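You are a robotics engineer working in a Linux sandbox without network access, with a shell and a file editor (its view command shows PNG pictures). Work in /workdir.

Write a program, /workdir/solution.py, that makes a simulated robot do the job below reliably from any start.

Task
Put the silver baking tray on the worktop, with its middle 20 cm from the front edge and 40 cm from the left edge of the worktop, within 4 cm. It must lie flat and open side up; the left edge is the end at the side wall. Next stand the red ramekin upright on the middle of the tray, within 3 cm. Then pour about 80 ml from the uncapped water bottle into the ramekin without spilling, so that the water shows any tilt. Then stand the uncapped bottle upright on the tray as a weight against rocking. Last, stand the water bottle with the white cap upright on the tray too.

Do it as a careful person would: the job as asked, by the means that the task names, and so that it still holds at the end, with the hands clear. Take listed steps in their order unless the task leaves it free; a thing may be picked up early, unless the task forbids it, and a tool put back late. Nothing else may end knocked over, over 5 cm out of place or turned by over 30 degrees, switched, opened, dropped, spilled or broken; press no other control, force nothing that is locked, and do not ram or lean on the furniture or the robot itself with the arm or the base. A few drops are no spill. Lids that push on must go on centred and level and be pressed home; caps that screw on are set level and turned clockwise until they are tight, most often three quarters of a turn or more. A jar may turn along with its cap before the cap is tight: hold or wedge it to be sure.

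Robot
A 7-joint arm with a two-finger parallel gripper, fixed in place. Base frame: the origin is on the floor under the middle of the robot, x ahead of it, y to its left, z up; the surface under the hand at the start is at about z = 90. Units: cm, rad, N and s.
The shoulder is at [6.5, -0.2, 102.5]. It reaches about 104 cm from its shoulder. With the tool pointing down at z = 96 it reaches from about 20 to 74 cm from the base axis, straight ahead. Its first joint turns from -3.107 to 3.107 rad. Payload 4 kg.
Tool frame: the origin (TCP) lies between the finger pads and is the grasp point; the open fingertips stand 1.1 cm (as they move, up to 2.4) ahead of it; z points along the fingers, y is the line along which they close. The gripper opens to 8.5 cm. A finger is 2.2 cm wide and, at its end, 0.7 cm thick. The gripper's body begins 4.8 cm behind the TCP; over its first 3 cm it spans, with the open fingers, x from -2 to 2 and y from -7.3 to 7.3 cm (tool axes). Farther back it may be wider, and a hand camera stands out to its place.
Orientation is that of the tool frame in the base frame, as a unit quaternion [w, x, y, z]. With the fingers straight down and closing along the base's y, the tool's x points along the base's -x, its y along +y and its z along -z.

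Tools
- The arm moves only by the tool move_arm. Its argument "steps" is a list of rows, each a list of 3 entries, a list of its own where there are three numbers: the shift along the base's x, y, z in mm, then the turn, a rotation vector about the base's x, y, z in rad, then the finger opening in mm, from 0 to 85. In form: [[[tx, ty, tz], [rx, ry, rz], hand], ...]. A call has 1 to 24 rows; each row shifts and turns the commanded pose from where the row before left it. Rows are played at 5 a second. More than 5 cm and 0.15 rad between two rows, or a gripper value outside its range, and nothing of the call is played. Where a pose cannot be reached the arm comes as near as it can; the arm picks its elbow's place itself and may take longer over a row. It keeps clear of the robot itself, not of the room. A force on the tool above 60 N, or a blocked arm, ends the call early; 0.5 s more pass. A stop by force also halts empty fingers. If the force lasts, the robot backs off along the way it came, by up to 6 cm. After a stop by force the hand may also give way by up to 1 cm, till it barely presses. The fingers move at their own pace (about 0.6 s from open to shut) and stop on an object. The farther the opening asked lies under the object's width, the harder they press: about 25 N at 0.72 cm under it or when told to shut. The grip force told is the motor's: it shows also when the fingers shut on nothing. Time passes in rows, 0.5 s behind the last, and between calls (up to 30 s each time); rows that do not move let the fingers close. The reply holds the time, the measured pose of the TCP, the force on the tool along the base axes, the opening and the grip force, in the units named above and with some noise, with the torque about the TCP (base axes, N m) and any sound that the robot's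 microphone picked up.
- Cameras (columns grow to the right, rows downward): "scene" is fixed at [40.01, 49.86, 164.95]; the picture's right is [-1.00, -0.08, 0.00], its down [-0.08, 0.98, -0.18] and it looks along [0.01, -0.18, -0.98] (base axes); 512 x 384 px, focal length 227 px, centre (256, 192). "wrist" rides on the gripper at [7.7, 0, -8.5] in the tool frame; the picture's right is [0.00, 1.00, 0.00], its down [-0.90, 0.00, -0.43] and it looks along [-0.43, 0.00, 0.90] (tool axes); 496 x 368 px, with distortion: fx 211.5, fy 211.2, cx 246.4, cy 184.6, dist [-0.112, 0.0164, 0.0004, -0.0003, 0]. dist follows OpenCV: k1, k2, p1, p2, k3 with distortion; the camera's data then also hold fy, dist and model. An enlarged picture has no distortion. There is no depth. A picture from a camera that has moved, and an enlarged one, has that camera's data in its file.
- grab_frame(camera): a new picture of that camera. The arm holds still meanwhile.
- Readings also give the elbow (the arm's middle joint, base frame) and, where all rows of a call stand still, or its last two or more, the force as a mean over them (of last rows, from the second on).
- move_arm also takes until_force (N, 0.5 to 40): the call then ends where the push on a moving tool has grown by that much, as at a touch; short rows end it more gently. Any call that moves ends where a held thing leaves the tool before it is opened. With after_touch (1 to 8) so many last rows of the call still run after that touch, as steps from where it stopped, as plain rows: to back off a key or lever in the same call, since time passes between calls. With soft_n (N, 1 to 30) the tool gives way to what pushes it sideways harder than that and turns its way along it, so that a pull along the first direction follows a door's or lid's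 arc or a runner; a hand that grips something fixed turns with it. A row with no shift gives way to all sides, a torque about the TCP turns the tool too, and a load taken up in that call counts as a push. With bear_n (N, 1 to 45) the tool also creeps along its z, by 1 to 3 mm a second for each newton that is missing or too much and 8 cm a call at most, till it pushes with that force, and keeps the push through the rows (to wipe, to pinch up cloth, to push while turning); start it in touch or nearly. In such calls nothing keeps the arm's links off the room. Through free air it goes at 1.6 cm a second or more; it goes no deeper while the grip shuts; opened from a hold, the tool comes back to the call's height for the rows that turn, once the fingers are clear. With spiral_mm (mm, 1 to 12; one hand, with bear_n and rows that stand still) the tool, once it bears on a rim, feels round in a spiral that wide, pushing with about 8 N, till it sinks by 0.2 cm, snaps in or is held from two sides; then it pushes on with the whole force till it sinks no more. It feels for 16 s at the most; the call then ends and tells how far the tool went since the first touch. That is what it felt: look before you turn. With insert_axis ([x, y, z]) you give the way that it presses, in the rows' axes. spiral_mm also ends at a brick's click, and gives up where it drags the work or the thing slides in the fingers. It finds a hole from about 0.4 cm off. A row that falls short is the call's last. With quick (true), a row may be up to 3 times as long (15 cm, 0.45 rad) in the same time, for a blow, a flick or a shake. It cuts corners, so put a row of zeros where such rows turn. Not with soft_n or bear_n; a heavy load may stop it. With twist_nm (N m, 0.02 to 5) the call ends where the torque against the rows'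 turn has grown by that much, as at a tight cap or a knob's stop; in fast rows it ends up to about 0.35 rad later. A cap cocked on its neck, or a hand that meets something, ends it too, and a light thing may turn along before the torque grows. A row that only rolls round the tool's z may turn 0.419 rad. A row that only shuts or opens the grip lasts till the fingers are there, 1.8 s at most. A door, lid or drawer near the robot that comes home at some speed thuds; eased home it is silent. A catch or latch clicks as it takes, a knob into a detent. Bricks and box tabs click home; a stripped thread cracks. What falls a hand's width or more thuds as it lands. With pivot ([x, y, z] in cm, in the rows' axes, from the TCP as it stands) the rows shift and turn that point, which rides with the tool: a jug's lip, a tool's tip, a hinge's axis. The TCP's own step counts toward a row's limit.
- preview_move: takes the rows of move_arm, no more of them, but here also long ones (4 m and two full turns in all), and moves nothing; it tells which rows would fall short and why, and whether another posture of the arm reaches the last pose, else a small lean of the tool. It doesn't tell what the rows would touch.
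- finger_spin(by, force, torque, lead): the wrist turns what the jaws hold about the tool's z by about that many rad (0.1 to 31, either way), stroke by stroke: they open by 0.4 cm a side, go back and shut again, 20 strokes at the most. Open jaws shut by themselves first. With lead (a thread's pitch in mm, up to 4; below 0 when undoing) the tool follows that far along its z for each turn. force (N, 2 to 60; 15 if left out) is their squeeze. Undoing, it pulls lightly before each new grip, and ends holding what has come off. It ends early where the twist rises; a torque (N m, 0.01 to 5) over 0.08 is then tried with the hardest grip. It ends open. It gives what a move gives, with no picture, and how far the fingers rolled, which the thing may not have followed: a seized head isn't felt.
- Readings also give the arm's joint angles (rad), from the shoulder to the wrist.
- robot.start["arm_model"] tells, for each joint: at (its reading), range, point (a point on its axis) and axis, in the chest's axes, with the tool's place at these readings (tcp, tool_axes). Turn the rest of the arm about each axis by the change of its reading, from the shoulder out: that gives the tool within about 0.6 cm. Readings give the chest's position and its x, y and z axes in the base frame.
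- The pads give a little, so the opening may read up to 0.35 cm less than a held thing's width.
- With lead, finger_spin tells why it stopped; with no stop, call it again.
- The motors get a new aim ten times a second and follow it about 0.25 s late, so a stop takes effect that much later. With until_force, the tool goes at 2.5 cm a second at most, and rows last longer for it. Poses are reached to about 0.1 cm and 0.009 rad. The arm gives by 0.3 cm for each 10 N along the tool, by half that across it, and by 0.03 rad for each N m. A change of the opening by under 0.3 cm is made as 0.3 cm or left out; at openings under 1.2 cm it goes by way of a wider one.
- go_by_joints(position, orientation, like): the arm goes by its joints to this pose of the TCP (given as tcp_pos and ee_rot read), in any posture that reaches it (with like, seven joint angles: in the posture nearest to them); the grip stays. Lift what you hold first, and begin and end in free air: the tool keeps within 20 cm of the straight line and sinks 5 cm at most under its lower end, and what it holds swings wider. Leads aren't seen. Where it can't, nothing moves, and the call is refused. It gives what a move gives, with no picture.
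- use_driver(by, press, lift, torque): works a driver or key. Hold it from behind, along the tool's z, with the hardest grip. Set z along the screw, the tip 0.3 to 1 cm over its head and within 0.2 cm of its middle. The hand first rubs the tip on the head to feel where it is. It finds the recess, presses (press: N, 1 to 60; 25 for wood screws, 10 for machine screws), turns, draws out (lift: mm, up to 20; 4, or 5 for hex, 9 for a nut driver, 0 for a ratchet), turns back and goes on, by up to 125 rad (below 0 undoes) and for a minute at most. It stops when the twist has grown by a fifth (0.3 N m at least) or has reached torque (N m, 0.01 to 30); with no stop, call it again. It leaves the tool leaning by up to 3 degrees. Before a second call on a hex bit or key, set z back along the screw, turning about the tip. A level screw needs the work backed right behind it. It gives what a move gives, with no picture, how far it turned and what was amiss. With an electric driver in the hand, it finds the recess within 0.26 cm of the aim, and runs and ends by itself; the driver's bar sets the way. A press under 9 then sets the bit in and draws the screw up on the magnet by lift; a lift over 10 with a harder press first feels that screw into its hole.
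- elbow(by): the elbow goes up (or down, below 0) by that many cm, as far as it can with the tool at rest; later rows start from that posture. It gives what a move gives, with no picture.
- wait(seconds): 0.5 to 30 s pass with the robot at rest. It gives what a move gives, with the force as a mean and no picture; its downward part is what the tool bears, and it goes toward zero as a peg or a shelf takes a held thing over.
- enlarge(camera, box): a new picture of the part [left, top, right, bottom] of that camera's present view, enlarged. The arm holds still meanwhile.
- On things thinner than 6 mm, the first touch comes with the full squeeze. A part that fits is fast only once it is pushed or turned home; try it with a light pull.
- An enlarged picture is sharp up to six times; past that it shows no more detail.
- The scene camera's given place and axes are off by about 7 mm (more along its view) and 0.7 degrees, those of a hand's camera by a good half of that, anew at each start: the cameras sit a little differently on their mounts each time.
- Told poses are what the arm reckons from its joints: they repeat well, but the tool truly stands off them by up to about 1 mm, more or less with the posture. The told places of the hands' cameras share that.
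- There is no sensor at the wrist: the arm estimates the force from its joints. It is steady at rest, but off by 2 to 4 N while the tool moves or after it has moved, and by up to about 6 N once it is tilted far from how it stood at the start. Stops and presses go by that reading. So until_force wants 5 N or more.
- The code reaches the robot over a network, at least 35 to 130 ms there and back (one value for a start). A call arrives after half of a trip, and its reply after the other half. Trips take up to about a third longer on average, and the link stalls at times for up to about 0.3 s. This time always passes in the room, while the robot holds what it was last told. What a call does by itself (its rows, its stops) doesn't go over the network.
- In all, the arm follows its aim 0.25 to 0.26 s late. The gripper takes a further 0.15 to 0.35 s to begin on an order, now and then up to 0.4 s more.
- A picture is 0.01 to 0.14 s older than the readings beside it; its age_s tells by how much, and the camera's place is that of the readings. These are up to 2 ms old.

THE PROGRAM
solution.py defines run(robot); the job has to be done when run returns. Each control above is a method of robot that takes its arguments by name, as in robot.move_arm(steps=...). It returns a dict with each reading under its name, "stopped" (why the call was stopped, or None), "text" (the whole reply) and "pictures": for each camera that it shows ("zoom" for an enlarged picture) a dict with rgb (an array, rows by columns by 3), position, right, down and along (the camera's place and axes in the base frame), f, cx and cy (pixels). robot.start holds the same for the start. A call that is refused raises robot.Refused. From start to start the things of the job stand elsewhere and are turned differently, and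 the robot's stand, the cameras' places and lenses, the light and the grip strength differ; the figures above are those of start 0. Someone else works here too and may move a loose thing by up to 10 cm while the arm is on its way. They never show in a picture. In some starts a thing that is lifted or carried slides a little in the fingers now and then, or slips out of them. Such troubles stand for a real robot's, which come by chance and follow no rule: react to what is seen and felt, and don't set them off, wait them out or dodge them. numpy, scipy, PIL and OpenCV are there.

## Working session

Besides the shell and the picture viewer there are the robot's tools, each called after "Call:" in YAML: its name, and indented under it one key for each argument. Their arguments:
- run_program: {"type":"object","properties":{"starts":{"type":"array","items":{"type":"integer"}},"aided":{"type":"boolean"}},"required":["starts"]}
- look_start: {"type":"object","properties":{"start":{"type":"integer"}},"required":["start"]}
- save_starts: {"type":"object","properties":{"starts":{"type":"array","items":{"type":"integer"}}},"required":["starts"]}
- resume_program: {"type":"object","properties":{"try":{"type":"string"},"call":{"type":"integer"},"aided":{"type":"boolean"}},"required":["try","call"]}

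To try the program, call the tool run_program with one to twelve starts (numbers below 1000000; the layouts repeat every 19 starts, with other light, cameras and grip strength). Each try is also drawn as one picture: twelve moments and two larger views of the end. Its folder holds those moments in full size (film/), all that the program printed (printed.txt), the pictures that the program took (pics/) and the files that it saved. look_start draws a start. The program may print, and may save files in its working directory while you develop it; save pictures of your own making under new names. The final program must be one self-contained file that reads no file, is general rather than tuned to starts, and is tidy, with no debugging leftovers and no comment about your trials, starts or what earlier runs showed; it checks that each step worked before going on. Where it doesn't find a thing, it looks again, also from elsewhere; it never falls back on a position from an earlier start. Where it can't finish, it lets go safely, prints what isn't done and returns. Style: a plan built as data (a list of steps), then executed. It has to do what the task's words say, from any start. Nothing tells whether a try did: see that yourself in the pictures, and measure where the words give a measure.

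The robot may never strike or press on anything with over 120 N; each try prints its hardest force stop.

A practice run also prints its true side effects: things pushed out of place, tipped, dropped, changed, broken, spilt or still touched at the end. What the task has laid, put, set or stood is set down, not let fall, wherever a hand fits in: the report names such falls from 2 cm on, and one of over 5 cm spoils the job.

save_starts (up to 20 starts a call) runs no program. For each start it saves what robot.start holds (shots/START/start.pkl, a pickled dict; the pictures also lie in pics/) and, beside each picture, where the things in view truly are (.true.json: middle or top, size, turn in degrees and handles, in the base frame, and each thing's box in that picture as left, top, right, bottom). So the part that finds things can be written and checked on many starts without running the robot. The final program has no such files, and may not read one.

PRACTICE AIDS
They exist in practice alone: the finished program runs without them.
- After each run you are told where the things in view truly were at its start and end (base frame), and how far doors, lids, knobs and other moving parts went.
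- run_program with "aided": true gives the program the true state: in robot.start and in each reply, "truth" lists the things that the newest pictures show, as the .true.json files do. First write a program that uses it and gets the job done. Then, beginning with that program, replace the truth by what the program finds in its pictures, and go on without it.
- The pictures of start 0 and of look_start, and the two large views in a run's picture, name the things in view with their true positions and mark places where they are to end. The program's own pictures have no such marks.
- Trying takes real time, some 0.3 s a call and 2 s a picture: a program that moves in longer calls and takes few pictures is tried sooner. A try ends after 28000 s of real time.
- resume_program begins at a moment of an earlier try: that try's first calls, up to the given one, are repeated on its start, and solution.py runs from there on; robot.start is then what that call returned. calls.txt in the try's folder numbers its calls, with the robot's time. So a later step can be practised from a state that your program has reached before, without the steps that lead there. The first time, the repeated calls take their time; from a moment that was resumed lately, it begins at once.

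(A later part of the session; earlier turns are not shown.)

Call:
run_program:
  starts: [58,59,60,61,62,64]
  aided: true

```text
start 58: the program ran to its end; ended at 288 s after 151 calls; force stops 0; side effects: none; picture: runs/022_start58/film.png
truly, at the start (base frame, cm): baking tray middle [49.7, 46.2, 90.9], turned 135.0 degrees; worktop end top [28.3, 53.8, 90.0], turned -45.0 degrees; ramekin middle [36.3, 18.1, 92.3], turned -132.0 degrees; baking sheet top [49.7, 46.2, 90.4], turned 135.0 degrees; water bottle middle [47.6, 12.3, 99.6], turned 137.0 degrees; water bottle middle [60.4, 7.4, 99.6], turned 64.0 degrees; bottle cap middle [60.4, 7.4, 108.9], turned 64.0 degrees; bottle cap middle [62.2, -5.6, 90.7], turned -45.0 degrees
truly, at the end (base frame, cm): baking tray middle [24.0, 49.6, 90.9], turned 135.0 degrees; worktop end top [28.3, 53.8, 90.0], turned -45.0 degrees; ramekin middle [23.9, 49.2, 92.7], turned -132.0 degrees; baking sheet top [24.0, 49.6, 90.4], turned 135.0 degrees; water bottle middle [47.6, 12.3, 99.6], turned 137.0 degrees; water bottle middle [60.4, 7.4, 99.6], turned 64.0 degrees; dial middle [-4.3, 63.6, 94.8], turned to 0.0 degrees (shut 0.0, open 355.0); kitchen timer middle [-4.3, 63.6, 91.7], turned -30.0 degrees
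truly, parts that move: dial turns from 0 (shut) to 355 (open) degrees: 0 at the start, 0 to 0 on the way, 0 at the end; top tool unit drawer slides from 0 (shut) to 475 (open) mm: 0 at the start, 0 to 0 on the way, 0 at the end
Trying again to pour 80 ml into the ramekin: the uncapped bottle is no longer before the fingers
Trying again to pour 80 ml into the ramekin: the uncapped bottle is no longer before the fingers
Trying again to pour 80 ml into the ramekin: the uncapped bottle is no longer before the fingers
Trying again to pour 80 ml into the ramekin: the uncapped bottle is no longer before the fingers
Trying again to pour 80 ml into the ramekin: the uncapped bottle is no longer before the fingers
Not done: pour 80 ml into the ramekin
Not done: stand the uncapped bottle on the tray
Not done: stand the capped bottle on the tray

start 59: the program ran to its end; ended at 287 s after 151 calls; force stops 0; side effects: none; picture: runs/022_start59/film.png
truly, at the start (base frame, cm): baking tray middle [43.1, 43.2, 90.9], turned -45.0 degrees; worktop end top [24.7, 50.2, 90.0], turned -45.0 degrees; ramekin middle [39.3, 16.7, 92.3], turned 148.0 degrees; baking sheet top [43.1, 43.2, 90.4], turned -45.0 degrees; water bottle middle [43.2, 4.3, 99.6], turned -115.0 degrees; water bottle middle [56.2, 5.7, 99.6], turned 23.0 degrees
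truly, at the end (base frame, cm): baking tray middle [20.8, 46.0, 90.9], turned -45.0 degrees; worktop end top [24.7, 50.2, 90.0], turned -45.0 degrees; ramekin middle [20.8, 45.7, 92.7], turned 149.0 degrees; baking sheet top [20.8, 46.0, 90.4], turned -45.0 degrees; water bottle middle [43.2, 4.3, 99.6], turned -115.0 degrees; water bottle middle [56.2, 5.7, 99.6], turned 23.0 degrees; dial middle [-7.8, 60.1, 94.8], turned to 0.0 degrees (shut 0.0, open 355.0); kitchen timer middle [-7.8, 60.1, 91.7], turned -30.0 degrees
truly, parts that move: dial turns from 0 (shut) to 355 (open) degrees: 0 at the start, 0 to 0 on the way, 0 at the end; top tool unit drawer slides from 0 (shut) to 475 (open) mm: 0 at the start, 0 to 0 on the way, 0 at the end
Trying again to pour 80 ml into the ramekin: the uncapped bottle is no longer before the fingers
Trying again to pour 80 ml into the ramekin: the uncapped bottle is no longer before the fingers
Trying again to pour 80 ml into the ramekin: the uncapped bottle is no longer before the fingers
Trying again to pour 80 ml into the ramekin: the uncapped bottle is no longer before the fingers
Trying again to pour 80 ml into the ramekin: the uncapped bottle is no longer before the fingers
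Not done: pour 80 ml into the ramekin
Not done: stand the uncapped bottle on the tray
Not done: stand the capped bottle on the tray

start 60: the program ran to its end; ended at 312 s after 165 calls; force stops 0; side effects: none; picture: runs/022_start60/film.png
truly, at the start (base frame, cm): baking tray middle [47.9, 48.2, 90.9], turned 134.0 degrees; worktop end top [28.3, 53.8, 90.0], turned -45.0 degrees; ramekin middle [36.3, 18.7, 92.3], turned 39.0 degrees; baking sheet top [47.9, 48.2, 90.4], turned 134.0 degrees; water bottle middle [46.7, 14.2, 99.6], turned -45.0 degrees; water bottle middle [53.7, 18.7, 99.6], turned -42.0 degrees; bottle cap middle [53.7, 18.7, 108.9], turned -42.0 degrees; bottle cap middle [62.2, -5.6, 90.7], turned -45.0 degrees
truly, at the end (base frame, cm): baking tray middle [24.4, 49.4, 90.9], turned 135.0 degrees; worktop end top [28.3, 53.8, 90.0], turned -45.0 degrees; ramekin middle [24.3, 49.0, 92.7], turned 41.0 degrees; baking sheet top [24.4, 49.4, 90.4], turned 135.0 degrees; water bottle middle [46.7, 14.2, 99.6], turned -45.0 degrees; water bottle middle [53.7, 18.7, 99.6], turned -42.0 degrees; bottle cap middle [53.7, 18.7, 108.9], turned -42.0 degrees; dial middle [-4.3, 63.6, 94.8], turned to 0.0 degrees (shut 0.0, open 355.0)
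truly, parts that move: dial turns from 0 (shut) to 355 (open) degrees: 0 at the start, 0 to 0 on the way, 0 at the end; top tool unit drawer slides from 0 (shut) to 475 (open) mm: 0 at the start, 0 to 0 on the way, 0 at the end
Trying again to stand the ramekin on the middle of the tray: the fingers did not shut on the wall
Trying again to pour 80 ml into the ramekin: the uncapped bottle is no longer before the fingers
Trying again to pour 80 ml into the ramekin: the uncapped bottle is no longer before the fingers
Trying again to pour 80 ml into the ramekin: the uncapped bottle is no longer before the fingers
Trying again to pour 80 ml into the ramekin: the uncapped bottle is no longer before the fingers
Trying again to pour 80 ml into the ramekin: the uncapped bottle is no longer before the fingers
Not done: pour 80 ml into the ramekin
Not done: stand the uncapped bottle on the tray
Not done: stand the capped bottle on the tray

start 61: the program ran to its end; ended at 263 s after 151 calls; force stops 0; side effects: none; picture: runs/022_start61/film.png
truly, at the start (base frame, cm): baking tray middle [50.2, 50.2, 90.9], turned -45.0 degrees; worktop end top [31.8, 57.3, 90.0], turned -45.0 degrees; ramekin middle [41.7, 25.9, 92.3], turned -79.0 degrees; baking sheet top [50.2, 50.2, 90.4], turned -45.0 degrees; water bottle middle [51.2, 15.3, 99.6], turned 170.0 degrees; water bottle middle [63.9, 18.3, 99.6], turned 14.0 degrees; bottle cap middle [63.9, 18.3, 108.9], turned 14.0 degrees
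truly, at the end (base frame, cm): baking tray middle [27.7, 52.8, 90.9], turned -45.0 degrees; worktop end top [31.8, 57.3, 90.0], turned -45.0 degrees; ramekin middle [27.7, 52.3, 92.7], turned -79.0 degrees; baking sheet top [27.7, 52.8, 90.4], turned -45.0 degrees; water bottle middle [51.2, 15.3, 99.6], turned 170.0 degrees; water bottle middle [63.9, 18.3, 99.6], turned 14.0 degrees; dial middle [-0.7, 67.2, 94.8], turned to 0.0 degrees (shut 0.0, open 355.0)
truly, parts that move: dial turns from 0 (shut) to 355 (open) degrees: 0 at the start, 0 to 0 on the way, 0 at the end; top tool unit drawer slides from 0 (shut) to 475 (open) mm: 0 at the start, 0 to 0 on the way, 0 at the end
Trying again to pour 80 ml into the ramekin: the uncapped bottle is no longer before the fingers
Trying again to pour 80 ml into the ramekin: the uncapped bottle is no longer before the fingers
Trying again to pour 80 ml into the ramekin: the uncapped bottle is no longer before the fingers
Trying again to pour 80 ml into the ramekin: the uncapped bottle is no longer before the fingers
Trying again to pour 80 ml into the ramekin: the uncapped bottle is no longer before the fingers
Not done: pour 80 ml into the ramekin
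Not done: stand the uncapped bottle on the tray
Not done: stand the capped bottle on the tray

start 62: the program ran to its end; ended at 267 s after 151 calls; force stops 0; side effects: none; picture: runs/022_start62/film.png
truly, at the start (base frame, cm): baking tray middle [46.6, 53.8, 90.9], turned -45.0 degrees; worktop end top [28.3, 60.8, 90.0], turned -45.0 degrees; ramekin middle [35.1, 26.8, 92.3], turned 4.0 degrees; baking sheet top [46.6, 53.8, 90.4], turned -45.0 degrees; water bottle middle [48.6, 13.2, 99.6], turned -125.0 degrees; water bottle middle [69.5, 14.0, 99.6], turned -53.0 degrees; bottle cap middle [69.5, 14.0, 108.9], turned -53.0 degrees; bottle cap middle [62.2, 1.4, 90.7], turned -45.0 degrees
truly, at the end (base frame, cm): baking tray middle [24.2, 57.0, 90.9], turned -45.0 degrees; worktop end top [28.3, 60.8, 90.0], turned -45.0 degrees; ramekin middle [24.3, 56.7, 92.7], turned 6.0 degrees; baking sheet top [24.2, 57.0, 90.4], turned -45.0 degrees; water bottle middle [48.6, 13.2, 99.6], turned -125.0 degrees; water bottle middle [69.5, 14.0, 99.6], turned -53.0 degrees; dial middle [-4.3, 70.7, 94.8], turned to 0.0 degrees (shut 0.0, open 355.0); kitchen timer middle [-4.3, 70.7, 91.7], turned -30.0 degrees
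truly, parts that move: dial turns from 0 (shut) to 355 (open) degrees: 0 at the start, 0 to 0 on the way, 0 at the end; spray bottle trigger turns from 0 (shut) to 20 (open) degrees: -0 at the start, -0 to -0 on the way, -0 at the end; top tool unit drawer slides from 0 (shut) to 475 (open) mm: 0 at the start, 0 to 0 on the way, 0 at the end
Trying again to pour 80 ml into the ramekin: the uncapped bottle is no longer before the fingers
Trying again to pour 80 ml into the ramekin: the uncapped bottle is no longer before the fingers
Trying again to pour 80 ml into the ramekin: the uncapped bottle is no longer before the fingers
Trying again to pour 80 ml into the ramekin: the uncapped bottle is no longer before the fingers
Trying again to pour 80 ml into the ramekin: the uncapped bottle is no longer before the fingers
Not done: pour 80 ml into the ramekin
Not done: stand the uncapped bottle on the tray
Not done: stand the capped bottle on the tray

start 64: the program ran to its end; ended at 268 s after 151 calls; force stops 0; side effects: none; picture: runs/022_start64/film.png
truly, at the start (base frame, cm): baking tray middle [50.2, 50.2, 90.9], turned -45.0 degrees; worktop end top [31.8, 57.3, 90.0], turned -45.0 degrees; ramekin middle [41.1, 19.5, 92.3], turned 119.0 degrees; baking sheet top [50.2, 50.2, 90.4], turned -45.0 degrees; water bottle middle [50.2, 8.2, 99.6], turned -9.0 degrees; water bottle middle [67.1, 11.1, 99.6], turned -3.0 degrees; bottle cap middle [67.1, 11.1, 108.9], turned -3.0 degrees; bottle cap middle [65.8, -2.1, 90.7], turned -45.0 degrees
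truly, at the end (base frame, cm): baking tray middle [27.3, 53.3, 90.9], turned -45.0 degrees; worktop end top [31.8, 57.3, 90.0], turned -45.0 degrees; ramekin middle [27.3, 53.1, 92.7], turned 122.0 degrees; baking sheet top [27.3, 53.3, 90.4], turned -45.0 degrees; water bottle middle [50.2, 8.2, 99.6], turned -9.0 degrees; water bottle middle [67.1, 11.1, 99.6], turned -3.0 degrees; dial middle [-0.7, 67.2, 94.8], turned to 0.0 degrees (shut 0.0, open 355.0); kitchen timer middle [-0.7, 67.2, 91.7], turned -30.0 degrees
truly, parts that move: dial turns from 0 (shut) to 355 (open) degrees: 0 at the start, 0 to 0 on the way, 0 at the end; spray bottle trigger turns from 0 (shut) to 20 (open) degrees: -0 at the start, -0 to -0 on the way, -0 at the end; top tool unit drawer slides from 0 (shut) to 475 (open) mm: 0 at the start, 0 to 0 on the way, 0 at the end
Trying again to pour 80 ml into the ramekin: the uncapped bottle is no longer before the fingers
Trying again to pour 80 ml into the ramekin: the uncapped bottle is no longer before the fingers
Trying again to pour 80 ml into the ramekin: the uncapped bottle is no longer before the fingers
Trying again to pour 80 ml into the ramekin: the uncapped bottle is no longer before the fingers
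Trying again to pour 80 ml into the ramekin: the uncapped bottle is no longer before the fingers
Not done: pour 80 ml into the ramekin
Not done: stand the uncapped bottle on the tray
Not done: stand the capped bottle on the tray
```

```bash
cd /workdir; ls runs | tail -12; grep -n pin runs/022_start58/log.txt | head -20; wc -l dev/p*.py solution.py
```

```text
019_start60
019_start61
019_start62
019_start63
020_start63
021_start63
022_start58
022_start59
022_start60
022_start61
022_start62
022_start64
7:   46  16   pinch 1.12
14:   86  32   pinch 0.76
25:  124  53   pin [1.24 0.94] [ 0.05 -0.58  0.09]
26:  125  55   pin [1.01 0.94] [ 0.06 -0.39  0.11]
27:  126  57   pin [1.19 0.  ] None
35:  156  74   pin [1.26 0.94] [ 0.03 -0.57  0.13]
36:  158  76   pin [1.   0.93] [ 0.02 -0.58  0.13]
37:  159  78   pin [1.18 0.  ] None
45:  190  95   pin [1.25 0.94] [-0.1  -0.4   0.12]
46:  191  97   pin [1.18 0.91] [-0.06 -0.21  0.11]
47:  192  99   pin [1.2 0. ] None
55:  223 116   pin [1.25 0.94] [-0.02 -0.49  0.11]
56:  224 118   pin [1.07 0.92] [ 0.03 -0.33  0.1 ]
57:  225 120   pin [1.17 0.  ] None
65:  256 137   pin [1.26 0.94] [ 0.01 -0.57  0.13]
66:  257 139   pin [1.03 0.93] [ 0.03 -0.4   0.09]
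67:  258 141   pin [1.13 0.  ] None
   203 dev/p1_base.py
   327 dev/p2_find.py
   128 dev/p3_arm.py
   675 dev/p4_job.py
     7 dev/pics.py
    62 dev/plan_sim.py
    11 dev/prof.py
  1331 solution.py
  2744 total
```

```bash
cd /workdir; cat dev/p1_base.py
```

```text
"""Set up a baking tray with a ramekin of water and two bottles on the worktop.

Lengths are in cm, angles in degrees unless a name says otherwise, places in the base frame.
"""
from dataclasses import dataclass
from itertools import combinations

import cv2
import numpy as np
from scipy import ndimage, optimize
from scipy.spatial.transform import Rotation

UP = np.array([0.0, 0.0, 1.0])
CLOSING = np.array([0.0, 1.0, 0.0])     # in the tool frame
from devlog import LOG, WATCH, FINAL, SPY, HELD  #DEV

# The job
TRAY_FROM_LEFT, TRAY_FROM_FRONT = 40.0, 20.0
WATER_ML = 80.0

# The things
WORKTOP = 90.0
TRAY_LENGTH, TRAY_WIDTH, TRAY_HEIGHT, TRAY_FLOOR = 39.0, 27.0, 1.8, 0.4
RAMEKIN_RADIUS, RAMEKIN_HEIGHT = 4.5, 4.6
BOTTLE_RADIUS, BOTTLE_HEIGHT, BOTTLE_WALL = 3.15, 19.3, 0.06
BOTTLE_PROFILE = np.array([(0.0, 2.6), (0.8, 3.0), (14.0, 3.0), (15.0, 2.85), (16.0, 2.5), (17.0, 1.95),
                           (17.7, 1.4), (18.1, 1.25), (19.3, 1.25)])     # (height, radius)
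NECK_RING, LABEL_LINE = (17.92, 1.37), (12.45, 2.98)                      # (height, radius)

# The robot
UPPER_ARM, FOREARM, WRIST_TO_TOOL = 42.0, 31.4, 31.0
ROWS_A_SECOND, ROWS_A_CALL = 5, 24
OPEN, HALF_OPEN = 85.0, 40.0        # mm

# How things are handled
SAFE_HEIGHT = WORKTOP + 27.0        # the empty hand crosses above the bottles
LIFT = 4.0                          # enough to clear the tray's rim
BOTTLE_GRIP_HEIGHT, BOTTLE_GRIP_PITCH = 9.0, 15.0
BOTTLE_GRIP_FORCE = 18.0            # N; a full squeeze would crush the thin plastic
TRIES = 5


class Trouble(Exception):
    """A step did not go as planned."""


class HoldLost(Trouble):
    """It is not known how the load sits in the fingers."""


class Blocked(Trouble):
    """Another thing stands in the way."""


# ---------------------------------------------------------------- geometry

@dataclass
class Pose:
    position: np.ndarray
    axes: np.ndarray

    def moved(self, shift):
        return Pose(self.position + shift, self.axes)

    def to_room(self, points):
        return self.position + points @ self.axes.T

    def to_local(self, points):
        return (points - self.position) @ self.axes


def heading(azimuth):
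    """Level unit vectors at these azimuths."""
    a = np.radians(azimuth)
    return np.stack([np.cos(a), np.sin(a), np.zeros_like(a)], -1)


def azimuth_of(vector):
    return float(np.degrees(np.arctan2(vector[1], vector[0])))


def flat(vector):
    return np.asarray(vector, float) * [1, 1, 0]


def length(vector):
    return np.linalg.norm(vector, axis=-1)


def turn(rotation_vector):
    return Rotation.from_rotvec(rotation_vector).as_matrix()


def turn_between(start, end):
    return Rotation.from_matrix(end @ start.T).as_rotvec()


def tool_axes(azimuth, pitch):
    """Fingers toward this azimuth, pitched below level, closing level, camera on top."""
    ahead, p = heading(azimuth), np.radians(pitch)
    z = ahead * np.cos(p) - UP * np.sin(p)
    x = ahead * np.sin(p) + UP * np.cos(p)
    return np.column_stack([x, np.cross(z, x), z])


def grid(centre, reach, step):
    """A level square of points round centre, indexed [x, y]."""
    ticks = np.arange(-reach, reach + step / 2, step)
    x, y = np.meshgrid(ticks, ticks, indexing="ij")
    return centre + np.stack([x, y, np.zeros_like(x)], -1)


def combinations_of(*spans):
    """All rows of values that lie within (reach, step) of zero."""
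    ticks = [np.arange(-reach, reach + step / 2, step) for reach, step in spans]
    return np.stack(np.meshgrid(*ticks, indexing="ij"), -1).reshape(-1, len(spans))


def climb(score, start, steps):
    """The nearest maximum of score, and its value."""
    simplex = np.vstack([start, start + np.diag(steps)])
    best = optimize.minimize(lambda x: -score(x), start, method="Nelder-Mead",
                             options=dict(initial_simplex=simplex, xatol=0.01, fatol=1e-4))
    return best.x, -best.fun


def seen_mean(values, axis=-1, least=0.3):
    """Mean of the values that were in sight; NaN where too few of them were."""
    seen = np.isfinite(values)
    mean = np.where(seen, values, 0).sum(axis) / np.maximum(seen.sum(axis), 1)
    return np.where(seen.mean(axis) >= least, mean, np.nan)


# ---------------------------------------------------------------- pictures

# What the open hand hides from the wrist camera: the right half, as x/z and y/z of its rays.
HAND_OUTLINE = np.array([(0.0, 0.56), (0.42, 0.56), (0.25, 0.38), (0.27, 0.08), (0.52, 0.08),
                         (0.82, 0.28), (1.7, 0.6), (1.7, 1.6), (0.0, 1.6)])


class Camera:
    """What all wrist pictures of one run share: the error of the mount and the colour cast."""

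    def __init__(self):
        self.set_mount(np.zeros(6))
        self.cast = np.zeros(2, np.float32)

    def set_mount(self, error):
        self.error = np.array(error)
        self.shift, self.twist = self.error[:3], turn(np.radians(error[3:]))


class View:
    """A wrist picture, as brightness and colour ratios that can be read at points in the room."""

    def __init__(self, picture, camera, mask_hand=True):
        self.camera = camera
        self.told = Pose(np.array(picture["position"], float),
                         np.column_stack([picture["right"], picture["down"], picture["along"]]))
        self.focal = np.array([picture["f"], picture.get("fy", picture["f"])])
        self.centre = np.array([picture["cx"], picture["cy"]]) - 0.5
        self.radial = picture.get("dist", (0, 0))[:2]
        logs = np.log(picture["rgb"].astype(np.float32) + 4)
        if mask_hand:
            for side in (1, -1):
                outline = self.pixels_of(ndimage.zoom(HAND_OUTLINE * [side, 1], (6, 1), order=1))
                cv2.fillPoly(logs, [outline.astype(np.int32)], (np.nan,) * 3)
        self.light = logs.mean(2)
        self.ratios = -np.diff(logs, axis=2)

    @property
    def position(self):
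        return self.told.to_room(self.camera.shift)

    @property
    def axes(self):
        return self.told.axes @ self.camera.twist

    @property
    def red(self):
        """Red against green; 0 for grey."""
        return self.ratios[..., 0] - self.camera.cast[0]

    @property
    def yellow(self):
        """Green against blue; 0 for grey."""
        return self.ratios[..., 1] - self.camera.cast[1]

    def pixels_of(self, slopes):
        r2 = np.minimum((slopes ** 2).sum(-1, keepdims=True), 4.0)
        return self.centre + self.focal * slopes * (1 + self.radial[0] * r2 + self.radial[1] * r2 ** 2)

    def project(self, points):
        local = (points - self.position) @ self.axes
        return self.pixels_of(local[..., :2] / np.maximum(local[..., 2:], 1e-3))

    def sample(self, image, points):
        """The image's values at these points of the room; NaN where they are out of sight."""
        return read_pixels(image, self.project(points))


def read_pixels(image, pixels):
    return ndimage.map_coordinates(image, np.moveaxis(pixels, -1, 0)[::-1], order=1, cval=np.nan)
```

```bash
cd /workdir; cat dev/p2_find.py
```

```text
from p1_base import *  #DEV


# ---------------------------------------------------------------- finding things

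def woodness(view):
    """1 on bare wood, 0 on anything grey."""
    return np.clip((view.red + view.yellow - 0.22) / 0.2, 0, 1)


def balance_colours(camera, views):
    """Take the colour cast from the grey parts of these views."""
    ratios = np.vstack([v.ratios[(v.light > 3.8) & (v.light < 5.45)] for v in views])
    warmth = ratios.sum(1)
    camera.cast = np.median(ratios[warmth < np.percentile(warmth, [10, 90]).mean() - 0.1], 0)


def grain_matches(views, plane):
    """Spots of wood grain that two views share, as (view, ray, other view, other ray)."""
    maps = []
    for view in views:
        grain = view.sample(view.light, plane)
        facing = (view.position - plane)[..., 2] / length(view.position - plane) > 0.4
        wood = facing & (view.sample(woodness(view), plane) > 0.5)
        grain = np.nan_to_num(grain)
        grain = ndimage.gaussian_filter(grain, 1) - ndimage.gaussian_filter(grain, 5)
        maps.append((np.clip(128 + 900 * grain, 0, 255).astype(np.uint8), ndimage.minimum_filter(wood, 15)))
    for i, j in combinations(range(len(views)), 2):
        (one, wood_one), (other, wood_other) = maps[i], maps[j]
        spots = cv2.goodFeaturesToTrack(one, 120, 0.01, 9, mask=(wood_one & wood_other).astype(np.uint8), blockSize=13)
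        if spots is None:
            continue
        found, there, _ = cv2.calcOpticalFlowPyrLK(one, other, spots, None, winSize=(21, 21), maxLevel=2)
        again, back, _ = cv2.calcOpticalFlowPyrLK(other, one, found, None, winSize=(21, 21), maxLevel=2)
        good = (there & back).ravel().astype(bool) & (length(again - spots).ravel() < 0.5)
        rays = []
        for view, cells in ((views[i], spots), (views[j], found)):
            row, column = cells[good, 0, 1:], cells[good, 0, :1]
            points = plane[0, 0] + row * (plane[1, 0] - plane[0, 0]) + column * (plane[0, 1] - plane[0, 0])
            rays += [view, (points - view.position) @ view.axes]
        yield rays


def calibrate(camera, views, middle):
    """Fit the camera's mount so that the views agree on where the worktop's grain lies."""
    def on_surface(view, rays):
        rays = rays @ view.axes.T
        return (view.position + rays * (middle[2] - view.position[2]) / rays[:, 2:])[:, :2]

    def misfit(error, matches):
        camera.set_mount(error)
        gaps = [on_surface(one, rays) - on_surface(other, other_rays) for one, rays, other, other_rays in matches]
        return np.r_[np.concatenate(gaps).ravel() / 0.08, error / 0.5]

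    for _ in range(2):
        matches = list(grain_matches(views, grid(middle, 60, 0.25)))
        if sum(len(match[1]) for match in matches) < 30:
            return
        camera.set_mount(optimize.least_squares(misfit, camera.error, loss="soft_l1", args=(matches,)).x)
    camera.dbg = (sum(len(m[1]) for m in matches), np.median(np.abs(misfit(camera.error, matches))) * .08, camera.error)  #DEV


def mosaic(views, feature, plane):
    """A feature of the pictures laid onto a level plane."""
    return seen_mean(np.array([view.sample(feature(view), plane) for view in views]), 0, least=1e-6)


def outer_edge(wood, plane, azimuth):
    """The line across this azimuth at which the wood begins: (its length in sight, azimuth, offset)."""
    normal, cell = heading(azimuth), length(plane[1, 0] - plane[0, 0])
    offsets = plane @ normal
    rise = np.nan_to_num(np.dstack(np.gradient(wood))) @ normal[:2]
    near_first_wood = np.abs(offsets - np.percentile(offsets[wood > 0.5], 2)) < 5
    votes, bounds = np.histogram(offsets[near_first_wood], np.arange(-150, 150, 0.25),
                                 weights=rise[near_first_wood] * cell)
    votes = np.convolve(votes, np.hanning(11), "same")
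    return votes.max(), azimuth, bounds[votes.argmax()] + 0.125


def find_front_edge(views, middle):
    """The direction into the worktop and the front edge's distance from the robot, or None."""
    plane = grid(middle, 70, 0.5)
    wood = mosaic(views, woodness, plane)
    if (wood > 0.5).sum() < 2000:
        return None
    lines = [outer_edge(wood, plane, a) for a in azimuth_of(middle) + np.arange(-90, 90, 1.5)]
    rough = max(lines, key=lambda line: line[0] * (line[2] > 10))[1]
    extent, azimuth, offset = max(outer_edge(wood, plane, a) for a in rough + np.arange(-1.5, 1.5, 0.1))
    return (heading(azimuth), offset) if extent > 30 else None


def find_left_edge(views, middle, inward, front):
    """The left edge's offset along the front edge, or None."""
    plane = grid(middle, 90, 0.5)
    wood = mosaic(views, woodness, plane)
    wood[np.abs(plane @ inward - front - 16) > 15] = np.nan
    extent, _, offset = outer_edge(wood, plane, azimuth_of(inward) - 90)
    return offset if extent > 12 else None


def tray_outline(azimuth, margin):
    """Points along the straight parts of the tray's rim, moved outward by margin."""
    along, across = heading(azimuth), heading(azimuth + 90)
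    half_length, half_width = TRAY_LENGTH / 2, TRAY_WIDTH / 2
    sides = [(along, half_length, across, half_width), (across, half_width, along, half_length)]
    return np.vstack([np.arange(2 - reach, reach - 1.9)[:, None] * run + sign * (out + margin) * normal
                      for run, reach, normal, out in sides for sign in (1, -1)])


def find_tray(views, near, reach):
    """The tray's middle (at the height of near) and its long side's azimuth, or None."""
    rim = near + UP * TRAY_HEIGHT
    plane = grid(rim, reach + 26, 1.0)
    wood = np.nan_to_num(mosaic(views, woodness, plane), nan=0.4).astype(np.float32)
    guesses = []
    for azimuth in np.arange(0.0, 180.0, 3.0):
        kernel = np.zeros((53, 53), np.float32)
        for margin, sign in ((1.2, 1), (-1.2, -1)):
            cells = np.round(tray_outline(azimuth, margin)[:, :2] + 26).astype(int)
            np.add.at(kernel, tuple(cells.T), sign)
        fit = cv2.matchTemplate(wood, kernel, cv2.TM_CCORR)
        i, j = np.unravel_index(fit.argmax(), fit.shape)
        guesses.append((fit[i, j], *plane[i + 26, j + 26, :2], azimuth))
    maps = [(view, woodness(view)) for view in views]

    def contrast(pose, margin):
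        outside, inside = (np.r_[pose[:2], rim[2]] + tray_outline(pose[2], m) for m in (margin, -margin))
        steps = [view.sample(image, outside) - view.sample(image, inside) for view, image in maps]
        return np.nan_to_num(seen_mean(seen_mean(np.array(steps), 0, least=1e-6), least=0.5))

    pose, _ = climb(lambda p: contrast(p, 0.6) + contrast(p, 0.3) + contrast(p, 0.15),
                    np.array(max(guesses)[1:]), [0.7, 0.7, 2])
    find_tray.dbg = contrast(pose, 0.8)  #DEV
    return (np.r_[pose[:2], near[2]], pose[2]) if contrast(pose, 0.8) > 0.55 else None


def find_ramekin(views, near, reach):
    """The foot of an upright ramekin that stands at the height of near, or None."""
    circle = heading(np.arange(0.0, 360.0, 7.5))
    maps = [(view, np.clip(view.red - view.yellow, 0, 0.8)) for view in views]

    def ring(middles, radius):
        points = middles[..., None, :] + radius * circle
        return seen_mean(np.array([view.sample(image, points) for view, image in maps]), 0, least=1e-6)

    def contrast(middles, slack):
        """Red on the rim's outer edge, and none within it nor beyond it."""
        rim = np.sqrt(np.max([ring(middles, RAMEKIN_RADIUS - 0.1 + s) for s in slack], 0))
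        within, beyond = ring(middles, RAMEKIN_RADIUS - 0.9), ring(middles, RAMEKIN_RADIUS + 0.6)
        return np.nan_to_num(seen_mean(rim - 2 * within - 0.3 * beyond, least=0.45))

    plane = grid(near + UP * RAMEKIN_HEIGHT, reach + RAMEKIN_RADIUS, 0.35)
    redness = np.nan_to_num([view.sample(image, plane) for view, image in maps]).max(0)
    guesses = plane[(ndimage.maximum_filter(redness, 27) > 0.25) & (np.abs(plane - near)[..., :2].max(-1) < reach)]
    if not len(guesses):
        return None
    guess = guesses[contrast(guesses, (-0.2, 0, 0.2)).argmax()]
    fit, score = climb(lambda p: contrast(np.r_[p[:2], guess[2]], [np.clip(p[2], -0.25, 0.25)]),
                       np.r_[guess[:2], 0], [0.15, 0.15, 0.1])
    find_ramekin.dbg = score  #DEV
    return np.r_[fit[:2], near[2]] if score > 0.2 else None


def find_far_rim(view, near):
    """The foot of a ramekin close to near whose far rim shows through the tilted bottle, or None."""
    redness = np.clip(view.red - view.yellow, 0, 0.8)
    arc = heading(azimuth_of(np.cross(UP, view.axes[:, 0])) + np.arange(-80.0, 81.0, 5.0))
    feet = near + np.pad(combinations_of((1.5, 0.06), (1.5, 0.06)), [(0, 0), (0, 1)])
    on, within, beyond = (view.sample(redness, (feet + UP * RAMEKIN_HEIGHT)[:, None] + (RAMEKIN_RADIUS + out) * arc)
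                          for out in (-0.1, -0.6, 0.4))
    scores = np.nan_to_num(seen_mean(np.tanh((on - np.maximum(within, beyond)) / 0.1)))
    find_far_rim.dbg = scores.max()  #DEV
    return feet[scores.argmax()] if scores.max() > 0.3 else None


def label_hue(view):
    """Above 0 on a bottle's cream label, below 0 on its brown band; 0 on wood and on grey."""
    hue = np.clip(view.yellow - 1.75 * view.red, -0.15, 0.2)
    plain = (view.light < 3.9) | (view.red - view.yellow > 0.15)
    return np.where(plain, 0, hue)


def bottle_face(view, feet, heights, sides):
    """Points on the side of upright bottles that faces the camera, indexed [bottle, height, side]."""
    toward = flat(view.position - feet)[..., None, None, :]
    toward /= length(toward)[..., None]
    radius = np.interp(heights, *BOTTLE_PROFILE.T)[:, None]
    bulge = np.sqrt(np.maximum(radius ** 2 - sides ** 2, 0))
    return (feet[..., None, None, :] + heights[:, None, None] * UP
            + sides[:, None] * np.cross(UP, toward) + bulge[..., None] * toward)


def label_match(view, hue, feet, step):
    """How well the view shows a bottle's label above each of these feet."""
    heights, sides = np.arange(7.0, 14.2, step), np.arange(-4.0, 4.01, step)
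    profile = np.interp(heights, [7.7, 8.2, 8.7, 9.4, 12.3, 13.0], [-0.2, -0.8, -0.7, 1, 1, 0])
    pattern = profile[:, None] * np.interp(np.abs(sides), [2.8, 3.3], [1, 0])
    pattern = (pattern - pattern.mean()) / pattern.std()
    seen = view.sample(hue, bottle_face(view, feet, heights, sides))
    seen = seen.reshape(*seen.shape[:-2], -1)
    seen = seen - seen_mean(seen)[..., None]
    return seen_mean(seen * pattern.ravel(), least=0.75) / np.sqrt(seen_mean(seen ** 2) + 0.03 ** 2)


def find_bottles(views, near, reach, least=0.45):
    """The feet of upright bottles that stand at the height of near, the surest first."""
    hues = [cv2.GaussianBlur(label_hue(view), (0, 0), 0.6) for view in views]

    def match(feet, step):
        scores = np.array([label_match(view, hue, feet, step) for view, hue in zip(views, hues)])
        return np.nansum(scores, 0) / np.maximum(np.isfinite(scores).sum(0), min(2, len(views)))

    plane = grid(near, reach, 0.7)
    hints = [view.sample(cv2.blur(hue, (5, 5)), plane + UP * 11) > 0.07 for view, hue in zip(views, hues)]
    guesses = plane[ndimage.maximum_filter(np.any(hints, 0), 9)]
    scores = match(guesses, 0.5) if len(guesses) else np.zeros(1)
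    feet = []
    find_bottles.dbg = []  #DEV
    while scores.max() > least - 0.15 and len(feet) < 4:
        spot, score = climb(lambda p: match(np.r_[p, near[2]], 0.2), guesses[scores.argmax(), :2], [0.4, 0.4])
        scores[length(guesses - guesses[scores.argmax()]) < 5.5] = 0
        find_bottles.dbg.append(score)  #DEV
        if score > least and all(length(spot - foot[:2]) > 5.5 for foot in feet):
            feet.append(np.r_[spot, near[2]])
    return feet


def cap_brightness(views, foot):
    """How much brighter than its shoulder a bottle's top is, in the view where it is least so."""
    lifts = []
    for view in views:
        top = bottle_face(view, foot, np.arange(18.5, 19.6, 0.25), np.arange(-1.0, 1.1, 0.25))
        shoulder = bottle_face(view, foot, np.arange(13.5, 16.6, 0.5), np.arange(-2.0, 2.1, 0.5))
        top, shoulder = (seen_mean(view.sample(view.light, p).ravel(), least=0.7) for p in (top, shoulder))
        lifts.append(top - shoulder)
    cap_brightness.dbg = np.array(lifts)  #DEV
    return min((lift for lift in lifts if np.isfinite(lift)), default=np.nan)


class BottleMarks:
    """The neck ring and the label's brown line of the bottle in the fingers, as a view shows them.

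    Their middles and the bottle's axis are given in the tool frame.
    """

    def __init__(self, view, tool):
        self.view, self.tool = view, tool
        warmth = np.where(view.light > 3.6, view.red + view.yellow, 0)
        self.bluish = cv2.GaussianBlur(0.4 * view.light - warmth, (0, 0), 0.8)
        self.brown = cv2.GaussianBlur(view.red - 0.4 * view.light, (0, 0), 0.8)

    def hoop(self, middles, axes, radius, angles):
        """Points round the bottle, at angles from the side that faces the camera."""
        angles, back = np.radians(angles)[:, None], np.cross(CLOSING, axes)[..., None, :]
        return self.tool.to_room(middles[..., None, :] + radius * (np.cos(angles) * back + np.sin(angles) * CLOSING))

    def ridge(self, image, middles, axes, radius):
        """How far the image stands out along the near side of a thin hoop."""
        on, above, below = (self.view.sample(image, self.hoop(middles + shift * axes, axes, radius, np.arange(-45, 46, 5)))
                            for shift in (0, 0.25, -0.25))
        return np.nan_to_num(seen_mean(np.tanh((on - np.maximum(above, below)) / 0.15), least=0.8))

    def line(self, middles, axes):
        return self.ridge(self.brown, middles, axes, LABEL_LINE[1])

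    def ring(self, middles, axes):
        """The ring's near side, and the fall across its outline."""
        view, compass = self.view, heading(np.arange(7.5, 360, 15))[:, :2]
        pixels = view.project(self.hoop(middles, axes, NECK_RING[1], np.arange(0, 360, 10)))
        outermost = np.take_along_axis(pixels, (pixels @ compass.T).argmax(-2)[..., None], -2)
        depth = (self.tool.to_room(middles) - view.position) @ view.axes[:, 2]
        on, beyond = (read_pixels(self.bluish, outermost + cm * compass * view.focal / depth[..., None, None])
                      for cm in (0.07, 0.15))
        outline = np.nan_to_num(seen_mean(np.tanh((on - beyond) / 0.25), least=0.8))
        return outline + 0.5 * self.ridge(self.bluish, middles, axes, NECK_RING[1])

    def pin(self, foot, axis):
        """Just where ring and line show on a bottle that is known to be about here, or None."""
        frame = np.array([axis, np.cross(CLOSING, axis), CLOSING])
        guesses = foot + NECK_RING[0] * axis + combinations_of((0.9, 0.06), (0.9, 0.15), (0.4, 0.1)) @ frame
        ring, ring_score = climb(lambda middle: self.ring(middle, axis),
                                 guesses[self.ring(guesses, axis).argmax()], [0.05] * 3)
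        guesses = (ring + (LABEL_LINE[0] - NECK_RING[0]) * axis
                   + combinations_of((0.4, 0.05), (0.3, 0.02), (0.1, 0.05)) @ frame)
        scores = self.line(guesses, axis)
        self.dbg = (ring_score, scores.max())  #DEV
        return np.array([ring, guesses[scores.argmax()]]) if ring_score > 0.4 and scores.max() > 0.25 else None

    def slip(self, marks, axis):
        """The turn and the shift that the bottle has made since it had these marks, or None."""
        def moved(slips):
            turns = turn(np.radians(slips[..., 2:]) * CLOSING)
            shifts = slips[..., :1] * axis + slips[..., 1:2] * np.cross(CLOSING, axis)
            return turns @ marks[0] + shifts, turns @ marks[1] + shifts, turns @ axis, turns, shifts

        def score(slips):
            ring, line, axes, _, _ = moved(slips)
            unlikely = 0.2 * np.abs(slips[..., 1]) + 0.012 * np.abs(slips[..., 2])
            return self.ring(ring, axes) + 2 * np.maximum(self.line(line, axes), 0) - unlikely

        still = np.zeros(3)
        self.dbg = (self.line(marks[1], axis), self.ring(marks[0], axis))  #DEV
        if self.line(marks[1], axis) > 0.35 and self.ring(marks[0], axis) > 0.4:
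            return moved(still)[3:]
        slips = combinations_of((3.0, 0.1), (0.8, 0.2), (24.0, 0.75)) - [1.8, 0, 0]
        rings, lines, axes, _, _ = moved(slips)
        hints = self.ridge(self.bluish, rings, axes, NECK_RING[1]) + np.maximum(self.line(lines, axes), 0)
        slips = slips[np.argsort(-hints)[:4000]]
        fits = [climb(score, guess, [0.05, 0.05, 0.5]) for guess in (still, *slips[np.argsort(-score(slips))[:4]])]
        best, quality = max(fits, key=lambda fit: fit[1])
        self.dbg += (score(still), quality, *best)  #DEV
        if quality < 0.5:
            return None
        return moved(best if quality > score(still) + 0.35 else still)[3:]


def water_level(view, foot, axis):
    """The water's height in a bottle that is held about upright, from the far edge of its surface."""
    heights = np.arange(9.0, 17.0, 0.02)
    radii = np.interp(heights, *BOTTLE_PROFILE.T) - 0.08
    far_side = heading(azimuth_of(foot - view.position) + np.arange(-70.0, 71.0, 2.0))
    edges = (foot + heights[:, None] * axis)[:, None] + radii[:, None, None] * far_side
    warmth = np.nan_to_num(view.sample(2 * view.red + view.yellow, edges))
    warmth = ndimage.uniform_filter1d(warmth, 5, axis=1)
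    drop = np.percentile(ndimage.gaussian_filter1d(warmth, 4, axis=0, order=1), 30, axis=1)
    water_level.dbg = (heights, drop)  #DEV
    return heights[drop.argmax()]
```

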